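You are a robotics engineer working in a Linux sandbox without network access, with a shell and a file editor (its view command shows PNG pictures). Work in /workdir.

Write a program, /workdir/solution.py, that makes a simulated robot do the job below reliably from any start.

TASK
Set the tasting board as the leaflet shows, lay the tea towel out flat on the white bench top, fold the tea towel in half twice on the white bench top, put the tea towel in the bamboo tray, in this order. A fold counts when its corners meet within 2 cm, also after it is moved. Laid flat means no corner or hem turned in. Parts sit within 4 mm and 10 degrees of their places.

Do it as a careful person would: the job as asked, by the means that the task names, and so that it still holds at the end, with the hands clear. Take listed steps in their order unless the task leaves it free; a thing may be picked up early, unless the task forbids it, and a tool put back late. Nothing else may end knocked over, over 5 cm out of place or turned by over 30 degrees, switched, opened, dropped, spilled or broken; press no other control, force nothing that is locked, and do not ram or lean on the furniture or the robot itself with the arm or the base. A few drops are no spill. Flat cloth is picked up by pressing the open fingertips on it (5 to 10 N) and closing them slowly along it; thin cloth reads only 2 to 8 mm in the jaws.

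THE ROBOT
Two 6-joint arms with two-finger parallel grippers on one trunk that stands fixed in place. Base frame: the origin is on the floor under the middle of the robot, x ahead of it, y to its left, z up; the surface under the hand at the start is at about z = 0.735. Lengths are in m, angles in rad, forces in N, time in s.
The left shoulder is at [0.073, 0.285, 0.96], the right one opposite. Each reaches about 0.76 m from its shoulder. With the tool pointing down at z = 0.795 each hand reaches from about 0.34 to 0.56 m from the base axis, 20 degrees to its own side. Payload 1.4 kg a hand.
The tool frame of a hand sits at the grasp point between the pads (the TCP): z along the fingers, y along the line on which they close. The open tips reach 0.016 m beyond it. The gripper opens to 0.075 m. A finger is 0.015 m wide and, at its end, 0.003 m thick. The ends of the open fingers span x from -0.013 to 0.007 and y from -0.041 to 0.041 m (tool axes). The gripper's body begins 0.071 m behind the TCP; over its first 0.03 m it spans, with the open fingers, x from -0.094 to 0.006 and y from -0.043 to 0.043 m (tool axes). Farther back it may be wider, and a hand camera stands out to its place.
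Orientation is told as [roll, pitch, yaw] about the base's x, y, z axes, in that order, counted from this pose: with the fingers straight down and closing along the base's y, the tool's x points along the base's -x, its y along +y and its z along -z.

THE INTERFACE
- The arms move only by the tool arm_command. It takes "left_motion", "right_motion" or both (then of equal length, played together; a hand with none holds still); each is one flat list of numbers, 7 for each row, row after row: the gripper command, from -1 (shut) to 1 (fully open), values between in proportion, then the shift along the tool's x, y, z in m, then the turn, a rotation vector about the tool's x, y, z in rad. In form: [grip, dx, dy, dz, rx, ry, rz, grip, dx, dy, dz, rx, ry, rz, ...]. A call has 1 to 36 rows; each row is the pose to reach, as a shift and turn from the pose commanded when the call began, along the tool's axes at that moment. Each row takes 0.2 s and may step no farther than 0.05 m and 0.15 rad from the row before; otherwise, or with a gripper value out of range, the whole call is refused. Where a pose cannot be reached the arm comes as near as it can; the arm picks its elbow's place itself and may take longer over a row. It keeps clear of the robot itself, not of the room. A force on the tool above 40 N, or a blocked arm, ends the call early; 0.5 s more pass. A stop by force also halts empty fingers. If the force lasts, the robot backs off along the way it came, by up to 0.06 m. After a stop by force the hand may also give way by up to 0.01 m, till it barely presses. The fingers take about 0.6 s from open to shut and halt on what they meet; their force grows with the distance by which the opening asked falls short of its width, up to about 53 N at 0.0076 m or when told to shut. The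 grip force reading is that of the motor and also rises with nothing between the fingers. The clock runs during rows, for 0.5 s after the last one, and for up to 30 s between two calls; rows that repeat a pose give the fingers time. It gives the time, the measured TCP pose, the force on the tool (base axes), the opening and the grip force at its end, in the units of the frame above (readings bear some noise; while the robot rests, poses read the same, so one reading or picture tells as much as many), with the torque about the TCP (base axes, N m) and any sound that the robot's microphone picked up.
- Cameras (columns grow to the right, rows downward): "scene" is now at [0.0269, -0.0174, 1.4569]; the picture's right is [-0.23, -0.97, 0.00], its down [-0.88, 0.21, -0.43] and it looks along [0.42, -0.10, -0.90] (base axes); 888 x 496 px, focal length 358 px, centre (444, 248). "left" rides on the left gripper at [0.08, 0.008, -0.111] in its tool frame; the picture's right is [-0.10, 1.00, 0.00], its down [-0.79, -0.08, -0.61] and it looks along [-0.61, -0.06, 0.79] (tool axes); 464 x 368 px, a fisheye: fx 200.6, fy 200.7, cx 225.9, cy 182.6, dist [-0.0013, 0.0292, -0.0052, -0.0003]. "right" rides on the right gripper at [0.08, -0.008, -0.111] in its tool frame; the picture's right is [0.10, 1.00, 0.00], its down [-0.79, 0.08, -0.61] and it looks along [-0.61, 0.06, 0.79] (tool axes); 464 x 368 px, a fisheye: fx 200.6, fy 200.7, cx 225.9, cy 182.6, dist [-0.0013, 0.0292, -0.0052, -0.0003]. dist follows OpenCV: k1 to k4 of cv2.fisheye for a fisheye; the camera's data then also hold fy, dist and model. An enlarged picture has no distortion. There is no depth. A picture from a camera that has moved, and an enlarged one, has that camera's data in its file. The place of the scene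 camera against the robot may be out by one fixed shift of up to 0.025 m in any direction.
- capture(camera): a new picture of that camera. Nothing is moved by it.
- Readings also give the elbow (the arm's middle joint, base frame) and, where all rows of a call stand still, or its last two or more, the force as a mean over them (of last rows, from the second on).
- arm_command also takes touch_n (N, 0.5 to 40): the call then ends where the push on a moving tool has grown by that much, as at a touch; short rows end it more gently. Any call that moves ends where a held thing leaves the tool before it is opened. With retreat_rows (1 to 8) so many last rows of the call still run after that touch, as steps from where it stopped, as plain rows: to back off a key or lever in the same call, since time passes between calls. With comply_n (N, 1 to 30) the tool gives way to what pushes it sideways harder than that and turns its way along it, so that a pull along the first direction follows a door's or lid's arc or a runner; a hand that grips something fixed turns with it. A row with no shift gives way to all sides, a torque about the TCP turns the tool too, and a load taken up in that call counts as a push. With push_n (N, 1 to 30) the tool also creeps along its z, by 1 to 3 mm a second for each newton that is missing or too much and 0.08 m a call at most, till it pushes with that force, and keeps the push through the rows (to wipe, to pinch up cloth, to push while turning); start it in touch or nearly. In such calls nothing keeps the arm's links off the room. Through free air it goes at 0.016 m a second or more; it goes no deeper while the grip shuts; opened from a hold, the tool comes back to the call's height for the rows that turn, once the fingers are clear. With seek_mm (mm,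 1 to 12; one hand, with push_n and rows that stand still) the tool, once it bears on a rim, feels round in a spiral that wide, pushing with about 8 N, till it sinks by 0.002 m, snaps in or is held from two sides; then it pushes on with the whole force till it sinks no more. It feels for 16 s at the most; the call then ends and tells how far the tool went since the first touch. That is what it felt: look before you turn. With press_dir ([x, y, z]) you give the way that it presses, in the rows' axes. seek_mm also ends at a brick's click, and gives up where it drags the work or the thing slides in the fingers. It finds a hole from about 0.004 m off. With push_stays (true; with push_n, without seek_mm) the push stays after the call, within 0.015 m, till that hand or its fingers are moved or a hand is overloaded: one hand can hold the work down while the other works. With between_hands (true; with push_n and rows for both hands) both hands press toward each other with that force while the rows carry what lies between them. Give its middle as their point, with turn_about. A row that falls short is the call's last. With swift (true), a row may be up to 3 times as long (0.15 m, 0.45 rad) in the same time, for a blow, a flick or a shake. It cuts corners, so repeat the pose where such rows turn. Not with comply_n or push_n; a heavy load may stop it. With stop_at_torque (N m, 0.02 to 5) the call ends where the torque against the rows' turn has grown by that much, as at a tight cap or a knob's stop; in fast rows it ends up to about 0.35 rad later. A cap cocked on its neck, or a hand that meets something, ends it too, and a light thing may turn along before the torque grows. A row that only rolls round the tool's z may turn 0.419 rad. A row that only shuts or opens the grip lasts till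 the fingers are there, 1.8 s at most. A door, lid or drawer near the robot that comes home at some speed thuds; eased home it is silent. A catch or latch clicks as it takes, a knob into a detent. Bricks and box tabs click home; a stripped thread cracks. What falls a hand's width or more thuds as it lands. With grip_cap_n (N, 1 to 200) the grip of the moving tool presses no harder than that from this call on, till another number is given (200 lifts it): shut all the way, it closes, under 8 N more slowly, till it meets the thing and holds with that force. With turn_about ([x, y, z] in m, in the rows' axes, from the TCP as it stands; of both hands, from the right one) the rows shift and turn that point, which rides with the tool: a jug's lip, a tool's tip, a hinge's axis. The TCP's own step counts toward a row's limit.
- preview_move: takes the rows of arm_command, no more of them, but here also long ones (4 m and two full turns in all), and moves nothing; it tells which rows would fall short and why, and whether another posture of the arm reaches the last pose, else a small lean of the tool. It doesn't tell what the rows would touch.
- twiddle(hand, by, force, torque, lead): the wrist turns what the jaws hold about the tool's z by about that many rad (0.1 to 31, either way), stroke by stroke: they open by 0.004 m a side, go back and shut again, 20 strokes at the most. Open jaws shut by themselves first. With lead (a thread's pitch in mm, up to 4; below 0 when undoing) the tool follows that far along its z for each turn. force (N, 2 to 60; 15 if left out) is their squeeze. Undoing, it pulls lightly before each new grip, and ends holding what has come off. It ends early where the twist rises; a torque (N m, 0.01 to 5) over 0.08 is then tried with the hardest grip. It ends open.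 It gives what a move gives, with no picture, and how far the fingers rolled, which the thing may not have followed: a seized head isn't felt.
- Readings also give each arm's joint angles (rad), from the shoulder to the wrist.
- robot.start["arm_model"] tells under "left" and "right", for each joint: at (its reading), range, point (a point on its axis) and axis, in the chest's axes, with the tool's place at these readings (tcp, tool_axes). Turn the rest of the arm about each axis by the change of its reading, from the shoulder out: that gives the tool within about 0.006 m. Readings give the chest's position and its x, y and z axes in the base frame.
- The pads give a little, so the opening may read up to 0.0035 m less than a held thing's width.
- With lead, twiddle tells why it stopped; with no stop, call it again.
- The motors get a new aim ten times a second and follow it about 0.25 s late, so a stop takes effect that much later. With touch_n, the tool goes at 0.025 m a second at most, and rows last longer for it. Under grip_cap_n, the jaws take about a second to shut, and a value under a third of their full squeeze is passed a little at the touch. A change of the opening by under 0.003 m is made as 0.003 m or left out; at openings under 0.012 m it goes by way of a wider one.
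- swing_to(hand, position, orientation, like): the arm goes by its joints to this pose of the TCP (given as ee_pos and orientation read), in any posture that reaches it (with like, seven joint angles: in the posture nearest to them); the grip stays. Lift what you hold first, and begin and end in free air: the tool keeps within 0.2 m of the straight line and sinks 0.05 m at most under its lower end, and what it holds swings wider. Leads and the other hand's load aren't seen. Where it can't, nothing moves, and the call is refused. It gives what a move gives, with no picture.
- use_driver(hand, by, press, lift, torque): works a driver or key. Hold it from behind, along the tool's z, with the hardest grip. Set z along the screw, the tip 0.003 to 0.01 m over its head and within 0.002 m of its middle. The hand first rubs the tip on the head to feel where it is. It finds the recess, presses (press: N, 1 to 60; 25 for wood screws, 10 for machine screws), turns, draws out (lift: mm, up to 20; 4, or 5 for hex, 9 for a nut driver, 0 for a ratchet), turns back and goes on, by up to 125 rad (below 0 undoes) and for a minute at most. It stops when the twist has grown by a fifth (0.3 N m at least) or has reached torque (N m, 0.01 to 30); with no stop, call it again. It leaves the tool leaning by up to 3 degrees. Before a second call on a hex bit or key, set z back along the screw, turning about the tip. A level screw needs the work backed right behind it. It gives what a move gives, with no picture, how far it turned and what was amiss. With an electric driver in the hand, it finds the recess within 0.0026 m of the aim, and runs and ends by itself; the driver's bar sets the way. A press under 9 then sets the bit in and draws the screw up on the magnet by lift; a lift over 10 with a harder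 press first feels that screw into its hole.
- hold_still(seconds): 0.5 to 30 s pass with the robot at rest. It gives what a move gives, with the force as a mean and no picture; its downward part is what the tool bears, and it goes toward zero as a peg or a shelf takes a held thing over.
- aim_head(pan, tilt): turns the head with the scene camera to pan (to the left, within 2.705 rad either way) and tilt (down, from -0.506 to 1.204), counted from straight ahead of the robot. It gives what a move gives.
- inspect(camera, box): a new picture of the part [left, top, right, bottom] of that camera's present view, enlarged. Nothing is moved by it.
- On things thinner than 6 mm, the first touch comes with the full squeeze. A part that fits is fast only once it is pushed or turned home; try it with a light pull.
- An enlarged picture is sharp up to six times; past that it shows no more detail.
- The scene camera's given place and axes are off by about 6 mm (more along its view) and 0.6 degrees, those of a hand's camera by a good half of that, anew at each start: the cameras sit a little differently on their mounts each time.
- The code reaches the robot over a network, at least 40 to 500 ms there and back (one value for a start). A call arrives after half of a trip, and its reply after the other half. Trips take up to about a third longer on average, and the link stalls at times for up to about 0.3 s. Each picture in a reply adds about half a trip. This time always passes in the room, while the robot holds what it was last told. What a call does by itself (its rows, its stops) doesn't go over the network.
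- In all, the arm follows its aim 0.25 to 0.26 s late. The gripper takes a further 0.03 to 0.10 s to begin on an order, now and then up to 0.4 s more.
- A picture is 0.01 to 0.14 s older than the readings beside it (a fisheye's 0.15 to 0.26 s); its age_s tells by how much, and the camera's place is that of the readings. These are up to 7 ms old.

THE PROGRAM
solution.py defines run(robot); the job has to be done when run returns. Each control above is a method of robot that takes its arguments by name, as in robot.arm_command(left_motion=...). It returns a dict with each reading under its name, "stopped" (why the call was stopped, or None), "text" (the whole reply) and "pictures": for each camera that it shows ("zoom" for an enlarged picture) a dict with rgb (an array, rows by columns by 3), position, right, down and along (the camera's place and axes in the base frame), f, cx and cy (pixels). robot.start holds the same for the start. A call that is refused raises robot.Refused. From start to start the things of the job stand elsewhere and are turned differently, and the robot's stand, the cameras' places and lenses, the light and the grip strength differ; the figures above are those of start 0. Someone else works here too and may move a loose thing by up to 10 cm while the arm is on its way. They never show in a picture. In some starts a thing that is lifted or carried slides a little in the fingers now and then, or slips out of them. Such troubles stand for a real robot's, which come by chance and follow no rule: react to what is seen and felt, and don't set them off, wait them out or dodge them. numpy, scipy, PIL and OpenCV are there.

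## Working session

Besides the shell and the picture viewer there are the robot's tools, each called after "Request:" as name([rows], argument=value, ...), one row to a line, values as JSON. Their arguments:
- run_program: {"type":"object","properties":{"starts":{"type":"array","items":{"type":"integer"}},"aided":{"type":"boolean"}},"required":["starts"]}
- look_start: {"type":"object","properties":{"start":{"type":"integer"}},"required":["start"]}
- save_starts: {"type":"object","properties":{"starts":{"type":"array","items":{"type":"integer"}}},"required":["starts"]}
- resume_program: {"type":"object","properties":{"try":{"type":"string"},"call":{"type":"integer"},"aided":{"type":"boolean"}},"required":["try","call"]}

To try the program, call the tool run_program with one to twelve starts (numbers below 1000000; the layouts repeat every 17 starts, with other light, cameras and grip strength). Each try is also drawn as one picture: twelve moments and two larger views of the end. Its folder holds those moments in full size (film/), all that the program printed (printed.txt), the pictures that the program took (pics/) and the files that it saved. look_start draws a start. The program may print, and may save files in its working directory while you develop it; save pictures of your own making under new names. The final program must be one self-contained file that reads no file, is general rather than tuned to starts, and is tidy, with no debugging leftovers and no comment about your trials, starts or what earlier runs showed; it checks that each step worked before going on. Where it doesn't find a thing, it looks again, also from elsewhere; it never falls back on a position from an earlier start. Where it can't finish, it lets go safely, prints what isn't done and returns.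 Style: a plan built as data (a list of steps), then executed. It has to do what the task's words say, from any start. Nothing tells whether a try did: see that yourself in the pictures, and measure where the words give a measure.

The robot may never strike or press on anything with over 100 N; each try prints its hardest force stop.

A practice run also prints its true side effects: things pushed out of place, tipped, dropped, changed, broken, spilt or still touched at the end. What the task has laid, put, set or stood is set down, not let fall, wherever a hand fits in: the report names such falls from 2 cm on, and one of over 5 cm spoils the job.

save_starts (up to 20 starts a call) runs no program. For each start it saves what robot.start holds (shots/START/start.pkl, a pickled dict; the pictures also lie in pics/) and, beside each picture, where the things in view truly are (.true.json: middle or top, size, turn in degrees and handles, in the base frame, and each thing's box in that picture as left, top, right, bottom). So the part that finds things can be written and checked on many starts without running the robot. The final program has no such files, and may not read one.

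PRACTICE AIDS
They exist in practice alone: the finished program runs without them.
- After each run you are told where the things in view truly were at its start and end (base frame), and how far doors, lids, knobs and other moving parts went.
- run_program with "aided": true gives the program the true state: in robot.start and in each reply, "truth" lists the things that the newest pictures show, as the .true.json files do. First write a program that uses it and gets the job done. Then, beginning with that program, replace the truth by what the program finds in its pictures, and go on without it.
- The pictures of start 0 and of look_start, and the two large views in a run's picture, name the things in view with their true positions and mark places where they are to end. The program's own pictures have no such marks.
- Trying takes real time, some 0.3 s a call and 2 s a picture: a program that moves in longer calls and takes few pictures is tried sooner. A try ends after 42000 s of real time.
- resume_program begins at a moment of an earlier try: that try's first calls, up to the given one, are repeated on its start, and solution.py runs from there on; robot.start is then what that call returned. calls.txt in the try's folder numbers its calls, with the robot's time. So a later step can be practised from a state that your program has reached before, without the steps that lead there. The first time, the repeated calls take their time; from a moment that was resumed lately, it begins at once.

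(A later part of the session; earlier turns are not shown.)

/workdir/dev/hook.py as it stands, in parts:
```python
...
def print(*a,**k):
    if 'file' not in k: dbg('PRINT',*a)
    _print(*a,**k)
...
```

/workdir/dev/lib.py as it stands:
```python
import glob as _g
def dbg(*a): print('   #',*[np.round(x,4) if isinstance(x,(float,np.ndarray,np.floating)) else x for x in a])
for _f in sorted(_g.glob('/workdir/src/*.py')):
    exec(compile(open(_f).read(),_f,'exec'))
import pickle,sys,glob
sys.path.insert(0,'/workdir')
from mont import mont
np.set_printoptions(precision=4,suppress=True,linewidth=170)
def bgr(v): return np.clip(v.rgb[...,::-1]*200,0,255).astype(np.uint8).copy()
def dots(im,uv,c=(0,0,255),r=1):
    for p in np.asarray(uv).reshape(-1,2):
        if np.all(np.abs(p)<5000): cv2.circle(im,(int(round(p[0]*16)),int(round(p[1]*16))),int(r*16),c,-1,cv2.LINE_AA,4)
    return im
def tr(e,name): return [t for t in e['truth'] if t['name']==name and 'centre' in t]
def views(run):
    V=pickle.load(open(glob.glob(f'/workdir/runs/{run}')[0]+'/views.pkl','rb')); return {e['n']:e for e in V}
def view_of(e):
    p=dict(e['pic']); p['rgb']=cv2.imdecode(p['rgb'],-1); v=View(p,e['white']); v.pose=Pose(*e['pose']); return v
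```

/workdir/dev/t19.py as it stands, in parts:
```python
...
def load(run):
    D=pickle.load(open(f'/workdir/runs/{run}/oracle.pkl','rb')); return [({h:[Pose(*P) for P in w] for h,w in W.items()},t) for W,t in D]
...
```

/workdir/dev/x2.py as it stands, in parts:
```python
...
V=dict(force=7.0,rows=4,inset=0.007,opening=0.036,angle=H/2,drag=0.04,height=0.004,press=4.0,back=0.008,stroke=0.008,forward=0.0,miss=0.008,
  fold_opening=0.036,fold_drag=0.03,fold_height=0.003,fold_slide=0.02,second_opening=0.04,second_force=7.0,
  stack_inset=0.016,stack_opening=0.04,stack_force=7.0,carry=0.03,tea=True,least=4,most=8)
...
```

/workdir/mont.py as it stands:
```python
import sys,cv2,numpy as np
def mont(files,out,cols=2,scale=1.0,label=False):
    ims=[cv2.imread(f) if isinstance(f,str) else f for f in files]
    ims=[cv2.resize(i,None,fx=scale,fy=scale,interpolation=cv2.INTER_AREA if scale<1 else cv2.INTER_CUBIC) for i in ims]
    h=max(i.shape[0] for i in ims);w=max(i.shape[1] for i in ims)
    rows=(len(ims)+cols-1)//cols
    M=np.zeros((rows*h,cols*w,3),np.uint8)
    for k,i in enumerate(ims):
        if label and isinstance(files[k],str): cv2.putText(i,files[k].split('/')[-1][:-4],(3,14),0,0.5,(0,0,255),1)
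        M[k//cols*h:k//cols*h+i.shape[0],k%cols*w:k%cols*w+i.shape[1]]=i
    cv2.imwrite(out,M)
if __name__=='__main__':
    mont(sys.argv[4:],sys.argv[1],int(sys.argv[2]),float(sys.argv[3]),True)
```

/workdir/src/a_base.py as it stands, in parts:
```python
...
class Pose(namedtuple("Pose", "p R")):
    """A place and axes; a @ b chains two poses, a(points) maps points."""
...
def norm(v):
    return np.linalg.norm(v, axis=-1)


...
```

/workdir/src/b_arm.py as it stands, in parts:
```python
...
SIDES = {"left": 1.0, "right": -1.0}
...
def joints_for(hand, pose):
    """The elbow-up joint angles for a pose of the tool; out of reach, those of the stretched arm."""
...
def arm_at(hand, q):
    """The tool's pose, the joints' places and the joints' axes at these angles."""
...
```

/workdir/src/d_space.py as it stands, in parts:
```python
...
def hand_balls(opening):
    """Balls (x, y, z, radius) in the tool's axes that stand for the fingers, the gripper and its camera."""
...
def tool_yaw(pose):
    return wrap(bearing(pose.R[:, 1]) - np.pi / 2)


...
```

View /workdir/pics/a.png

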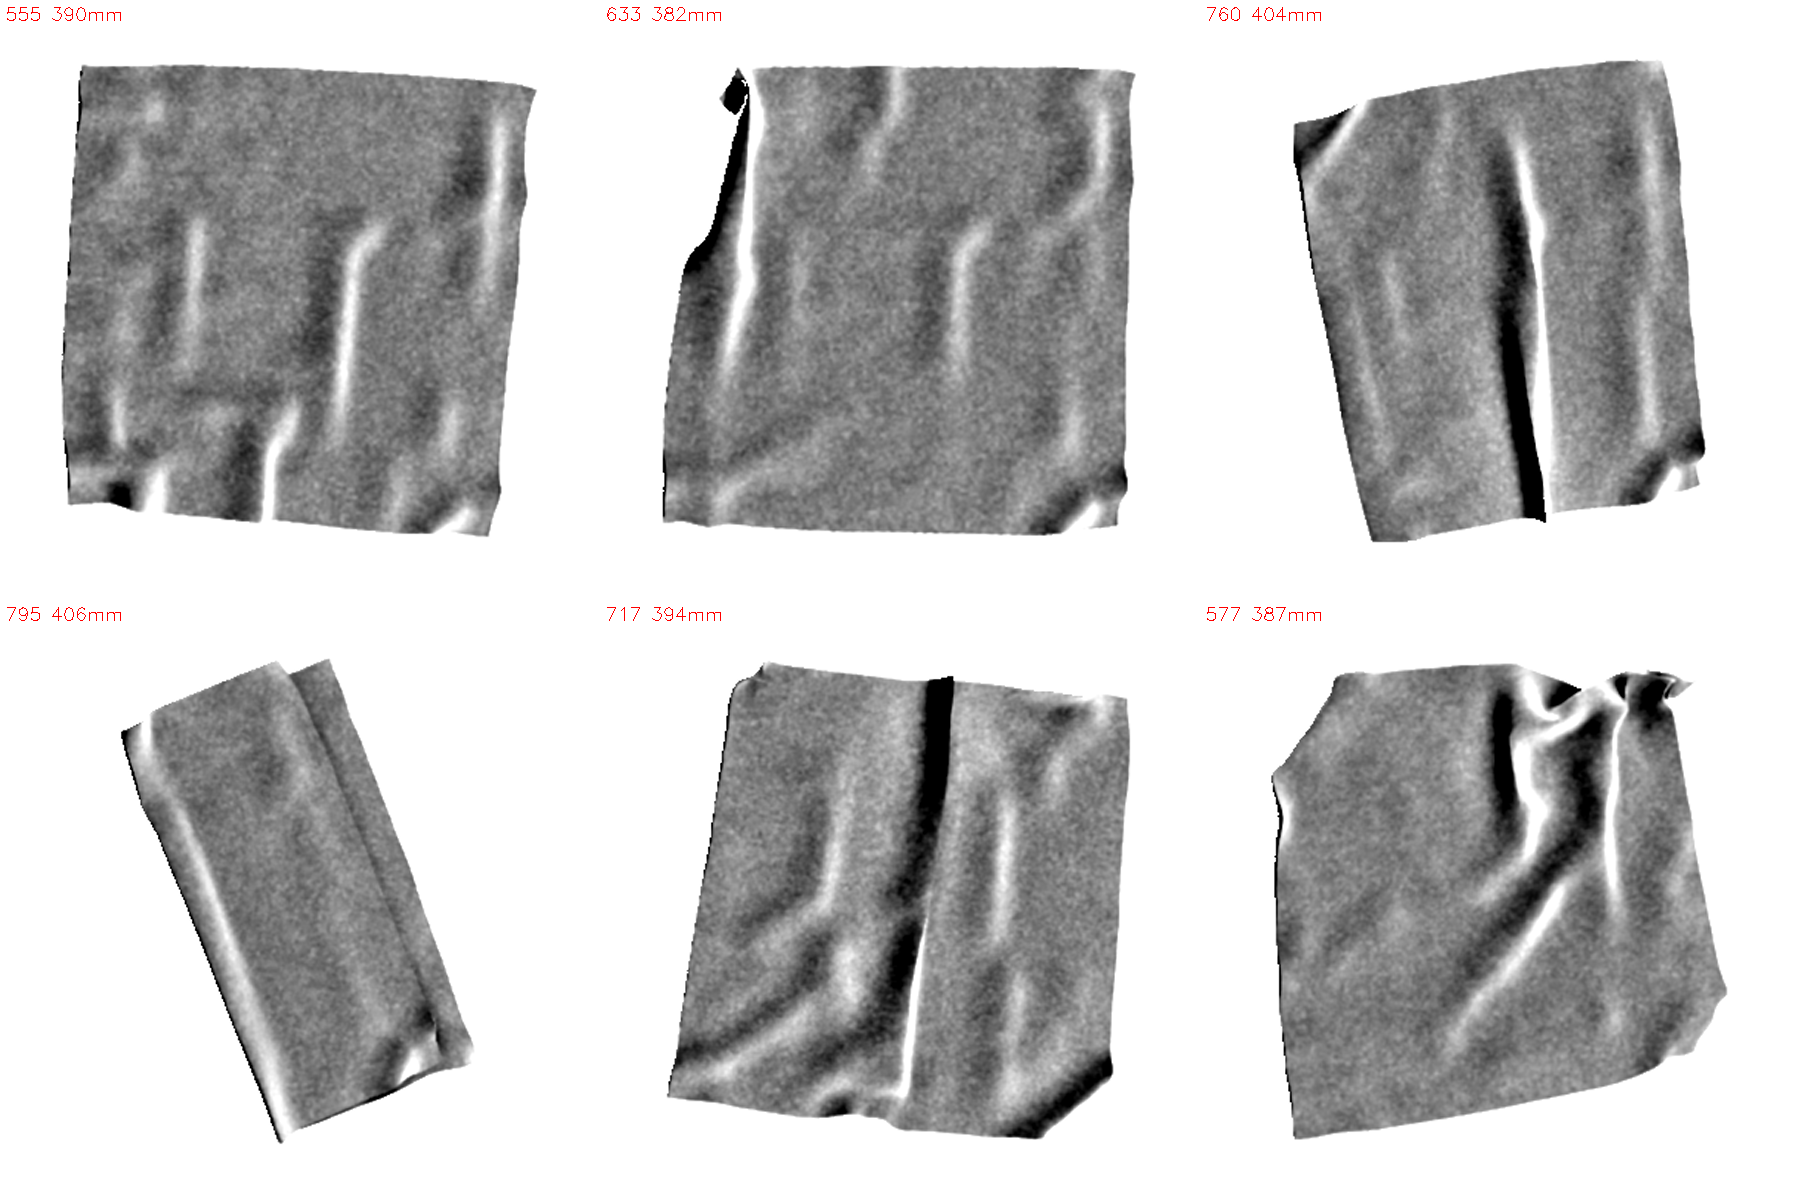

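```bash
cd /workdir/dev; for s in 184 174 176; do echo == $s; grep -B9 "passed its limit" ../runs/016_start$s/dbg.txt | grep -v "ROUND\|survey\|flat?" | cut -c1-210; done; echo; awk '/STEP lay/{on=1} on' ../runs/016_start176/dbg.txt | grep "TRUE l\|pressed [lr]" | cut -c1-200 | sed -n 8,34p; grep -A22 "STEP fold the towel in half again" ../runs/016_start181/dbg.txt | cut -c1-200
```

```text
== 184
 525  707.9 pair 0.0777 0.4915 0.1602 ('right', [0.568, -0.152], -0.82, np.float64(0.71)) ('left', [0.562, 0.102], 0.67, np.float64(0.72))
 529  721.4 cloth seen right [4.778 1.357 0.262] [-0.104  0.044  2.59 ] 0.6812
 531  723.3 cloth seen left [ 4.867 -2.227 -2.901] [ 0.131 -0.056  0.246] 0.7925
 534  727.7 cloth seen right [-1.434  2.228 -0.057] [ 0.026  0.003 -0.189] 0.5577
 534  727.7 pressed right 2.0448 [-7.097 -0.598  0.055] [1.0, 2.1, 5.9]
 536  729.6 cloth seen left [-6.897 -5.473 -0.223] [ 0.036  0.004 -0.142] 0.7826
 536  729.6 pressed left -3.2863 [6.503 3.437 0.222] [-1.0, 0.2, 8.7]
 537  732.6 PRINT lay the towel out flat: stopped in row 7 (right hand): the force on the tool passed its limit at 43 N (the readings are from after the stop); the commanded pose is now the measured one
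== 174
 574  647.4 TRUE lifted 0.43 0.769 [[380, 134, 736], [438, 69, 747], [301, -141, 751], [435, 69, 764]] ('l', [341, 159, 752], 1.8) ('r', [432, 58, 745], 3.2)
 576  651.5 stretch 0.148 0.1421 0.0018 0.0032
 577  652.6 stretch 0.168 0.1458 0.0018 0.0032
 577  652.6 TRUE hung 0.23 1.076 [[513, 86, 984], [436, -62, 1058], [400, -133, 820], [430, -57, 1076]] ('l', [431, 83, 1049], 1.8) ('r', [429, -63, 1047], 3.2)
 579  653.6 pic 0
 581  654.8 pic 0
 581  654.8 lay [1. 0. 0.] -41.8433 [[1.1, 0.6, 1.4, 2.0, 1.1, 1.3], [0.9, 1.1, 1.1, 1.6, 0.7, 0.9]]
 584  659.0 haul stopped right hand out of reach, approached as far as the arm can: row 2 (row 2: the arm would meet the other arm; short by 0.004 m and 0.017 rad)
 584  659.0 PRINT lay the towel out flat: right hand out of reach, approached as far as the arm can: row 2 (row 2: the arm would meet the other arm; short by 0.004 m and 0.017 rad)
 586  664.3 PRINT lay the towel out flat: stopped in row 8 (right hand): the force on the tool passed its limit at 44 N (the readings are from after the stop); the commanded pose is now the measured one
== 176
 476  500.6 cloth seen left [ 8.866  1.139 -0.213] [ 0.064  0.012 -1.748] 1.0
 479  504.0 cloth seen right [-1.126 -5.988  0.008] [ 0.03   0.013 -0.278] 0.925
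 479  504.0 pressed right 3.1885 [-2.876  6.135 -0.012] [-0.2, -0.5, 2.7]
 481  505.3 cloth seen left [-4.769  2.489 -0.052] [-0.089  0.009  0.723] 1.0
 481  505.3 pressed left -0.7406 [ 4.581 -1.153  0.051] [2.7, -2.0, 8.1]
 484  508.5 cloth seen right [-0.327  2.843  0.015] [ 0.041 -0.008 -0.587] 0.775
 484  508.5 pressed right 0.1117 [-1.793 -5.291 -0.112] [-0.2, 0.5, 4.0]
 486  509.8 cloth seen left [-1.798 -1.55  -0.082] [-0.032  0.008  0.339] 1.0
 486  509.8 pressed left -0.1506 [-2.208  2.7    0.084] [-0.4, 0.7, 7.4]
 487  512.1 PRINT lay the towel out flat: stopped in row 7 (right hand): the force on the tool passed its limit at 51 N (the readings are from after the stop); the commanded pose is now the measured one

 401  395.2 pressed left 2.4268 [ 1.967 -2.375  0.013] [2.4, -2.5, 5.8]
 403  396.4 pressed right 2.579 [5.39  1.076 0.013] [-0.2, 0.2, 3.4]
 406  399.6 pressed right -0.3127 [-5.88  -0.826 -0.318] [0.8, 0.2, 4.7]
 409  402.6 pressed right 0.4181 [ 5.262  2.281 -0.002] [0.7, 0.5, 5.6]
 412  412.1 TRUE lifted 0.5 0.772 [[592, 90, 736], [413, 60, 746], [475, -154, 757], [562, -60, 736]] ('l', [432, 60, 756], 2.2) ('r', [502, -169, 762], 3.4)
 422  428.1 TRUE laid 0.87 0.766 [[576, 104, 738], [316, 101, 740], [313, -123, 746], [528, -149, 759]] ('l', [334, 100, 749], 2.0) ('r', [333, -138, 756], 3.2)
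 438  446.9 TRUE look 0.93 0.762 [[570, 98, 738], [286, 108, 736], [276, -125, 736], [519, -157, 762]]
 447  460.5 pressed left -0.9921 [ 7.437  2.063 -0.011] [0.8, 1.6, 7.1]
 449  461.7 pressed right -0.1644 [ 4.355 -5.916 -0.091] [-0.1, -0.2, 1.1]
 452  465.0 pressed left 0.0114 [-0.492 -1.537 -0.005] [1.8, 0.6, 7.8]
 454  466.3 pressed right -0.3091 [-0.803 -3.059 -0.078] [0.7, -0.2, 1.4]
 470  487.7 TRUE look 0.94 0.762 [[561, 109, 737], [273, 116, 736], [272, -117, 736], [512, -149, 762]]
 479  504.0 pressed right 3.1885 [-2.876  6.135 -0.012] [-0.2, -0.5, 2.7]
 481  505.3 pressed left -0.7406 [ 4.581 -1.153  0.051] [2.7, -2.0, 8.1]
 484  508.5 pressed right 0.1117 [-1.793 -5.291 -0.112] [-0.2, 0.5, 4.0]
 486  509.8 pressed left -0.1506 [-2.208  2.7    0.084] [-0.4, 0.7, 7.4]
 497  524.0 TRUE look 0.95 0.762 [[562, 112, 737], [273, 116, 736], [272, -117, 736], [515, -149, 762]]
 506  540.9 pressed right 0.0035 [-1.279 -0.528 -0.1  ] [0.6, 0.6, 10.2]
 508  542.1 pressed left -7.2442 [12.154 -5.106  0.015] [2.4, 0.0, 1.4]
 511  545.6 pressed left -6.0149 [ 0.965 -3.808  0.294] [-0.9, 0.5, 1.7]
 514  548.9 pressed left -6.4939 [ 7.955 -0.83  -0.227] [1.5, -0.8, 0.6]
 528  566.2 TRUE look 0.94 0.763 [[545, 127, 737], [262, 121, 736], [260, -99, 736], [505, -135, 763]]
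 537  580.7 pressed left -1.1426 [15.853 -0.662 -0.1  ] [0.5, 0.2, 1.6]
 539  582.0 pressed right 1.1885 [-2.958 -4.756  0.025] [-0.4, -0.4, 9.7]
 542  585.4 pressed left 0.5 [7.153 1.338 0.   ] [0.7, 0.0, 1.0]
 544  586.6 pressed right 0.2746 [-2.925  3.081 -0.051] [-0.2, -1.3, 12.4]
 547  589.7 pressed left 0.3 [12.253 -0.162 -0.1  ] [0.3, 0.5, 0.6]
 795 1117.1 STEP fold the towel in half again
 797 1117.1 survey [ 0.561 -0.285  0.751] 74.9509 ['teapot', 'lid', 'cup 1', 'cup 2', 'cup 3']
 798 1117.1 TRUE look 0.54 0.754 [[528, 112, 736], [426, -159, 736], [391, -157, 737], [503, 110, 739]]
 798 1117.1 lay plan 1.2616 [ 0.393 -0.012  0.735] 0.0 [-0.375 -0.927  0.   ]
 802 1132.1 cloth seen right [-0.284  7.131 -0.852] [-0.1   -0.159 -0.905] 0.9236
 804 1134.0 cloth seen left [ 1.091 -4.389  2.803] [-0.063  0.815  1.362] 0.7357
 807 1138.5 cloth seen right [-3.337  5.295 -0.054] [-0.061 -0.012  0.015] 0.8102
 807 1138.5 pressed right -2.714 [  0.176 -35.297   1.015] [0.9, -7.3, 11.3]
 809 1140.3 cloth seen left [-14.468   2.05    0.037] [-0.118 -0.404  0.241] 0.3939
 809 1140.3 pressed left -0.2104 [-3.723 29.767  1.   ] [0.0, 8.0, 18.6]
 812 1145.3 cloth seen right [-3.147 10.714 -0.174] [0.057 0.001 0.282] 0.7914
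 812 1145.3 pressed right -9.0152 [  8.378 -29.142   0.703] [7.7, -10.5, 11.7]
 814 1147.1 cloth seen left [-13.918   1.883  -0.097] [-0.202 -0.516  0.006] 0.4326
 814 1147.1 pressed left -0.7 [-12.423  21.067   1.   ] [-6.3, 14.6, 21.4]
 817 1152.2 cloth seen right [ 1.267 -4.933  0.041] [-0.017  0.    -0.124] 0.7429
 817 1152.2 pressed right 4.6968 [ -4.139 -22.82    0.853] [7.6, -10.7, 8.8]
 819 1154.0 cloth seen left [-6.104  1.928 -0.287] [ 0.164 -0.419 -1.567] 0.4712
 819 1154.0 pressed left 0.6 [-11.911  25.421   1.31 ] [-6.1, 13.1, 22.9]
 819 1154.0 TRUE pressed 0.54 0.754 [[528, 112, 736], [426, -159, 736], [390, -155, 737], [503, 110, 739]] ('l', [327, 48, 737], 40.0) ('r', [461, -54, 737], 39.2)
 821 1158.3 TRUE shut 0.54 0.754 [[528, 112, 736], [426, -159, 736], [390, -155, 737], [503, 110, 739]] ('l', [322, 30, 735], 0.0) ('r', [457, -60, 736], 0.0)
 822 1159.8 PRINT fold the towel in half again: the fingers don't hold the towel
 824 1162.0 TRUE opened 0.54 0.754 [[528, 112, 736], [426, -159, 736], [390, -155, 737], [503, 110, 739]] ('l', [317, 34, 747], 35.9) ('r', [456, -62, 753], 35.9)
 832 1175.5 survey [ 0.561 -0.285  0.751] 74.9468 ['teapot', 'lid', 'cup 1', 'cup 2', 'cup 3']
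```

```bash
cd /workdir/runs; ls 016_start184 | head -20; grep -n "passed its limit" 016_start184/calls.txt | cut -c1-300; sed -n '545,556p' 016_start184/calls.txt | cut -c1-400
```

```text
calls.txt
dbg.txt
film
film.png
marks.pkl
pics
printed.txt
solution.py
views.pkl
545 729.6 s hold_still
546 730.0 s capture
547 732.6 s arm_command
548 733.9 s arm_command
549 735.9 s arm_command
550 737.1 s arm_command
551 739.2 s arm_command
552 745.3 s arm_command
553 745.6 s capture
554 746.2 s inspect
555 746.9 s capture
556 747.5 s inspect
```

```bash
cd /workdir/dev; grep -n "LEANS" ../src/*.py | head -3; python3 - <<'E'
from lib import *
for run,ns in (('016_start181',(819,854)),('016_start171',(676,707)),('016_start185',(723,758))):
  M=pickle.load(open(f'/workdir/runs/{run}/marks.pkl','rb')); V=views(run)
  for m in M:
    if m['tag']=='pressed' and m['n'] in ns:
        P={h:Pose(*m['tools'][h]) for h in SIDES}; B=hand_balls(0.04)
        l,r=(P[h](B[:,:3]) for h in SIDES); D=norm(l[:,None]-r)-B[:,3:]-B[:,3]; i,j=np.unravel_index(D.argmin(),D.shape)
        a,b=(np.linspace(*arm_at(h,joints_for(h,P[h]))[1][[2,4]],7) for h in SIDES)
        st=V[max(k for k in V if k<=m['n'])]['state']
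        print(run,m['n'],[(round(np.degrees(tool_yaw(P[h]))),round(np.degrees(np.arcsin(-P[h].R[2,0])))) for h in SIDES],'d %.3f'%norm(P['left'].p-P['right'].p),'balls %.3f'%D.min(),B[i,:3].round(3),B[j,:3].round(3),'arms %.3f'%norm(a[:,None]-b).min(),st['left_contact_force'],st['right_contact_force'])
E
```

```text
../src/g_tea.py:4:LEANS = (0.0, 0.12, 0.25, 0.38, 0.5, 0.62)
../src/g_tea.py:25:    table = np.full((len(LEANS), len(YAWS)), -9.0)
../src/g_tea.py:26:    for (i, lean), (j, turn) in itertools.product(enumerate(LEANS), enumerate(YAWS)):
016_start181 819 [(-18, 20), (-18, 5)] d 0.167 balls -0.010 [-0.08  -0.03  -0.085] [ 0.08   0.    -0.111] arms 0.178 [-6.1, 13.1, 22.9] [8.0, -10.3, 8.8]
016_start181 854 [(-19, 25), (-18, 3)] d 0.157 balls -0.006 [-0.08  -0.03  -0.085] [ 0.08   0.    -0.111] arms 0.185 [-1.4, 7.8, 18.5] [5.4, -5.1, 9.6]
016_start171 676 [(-39, 18), (-40, -2)] d 0.143 balls -0.020 [-0.08  -0.03  -0.085] [ 0.08   0.    -0.111] arms 0.187 [3.3, 4.8, 14.8] [-2.2, -8.0, 11.6]
016_start171 707 [(-55, 24), (-55, -1)] d 0.152 balls 0.002 [-0.08   0.    -0.085] [ 0.08   0.    -0.111] arms 0.219 [-3.3, 6.4, 16.9] [2.1, -2.3, 9.9]
016_start185 723 [(43, 3), (41, 33)] d 0.136 balls -0.004 [ 0.08   0.    -0.111] [-0.087  0.024 -0.047] arms 0.216 [1.8, 4.5, 10.1] [-4.7, -7.4, 19.2]
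016_start185 758 [(49, 4), (48, 35)] d 0.127 balls -0.009 [ 0.08   0.    -0.111] [-0.08   0.    -0.085] arms 0.214 [-0.5, 3.7, 11.1] [-3.6, -5.2, 16.5]
```

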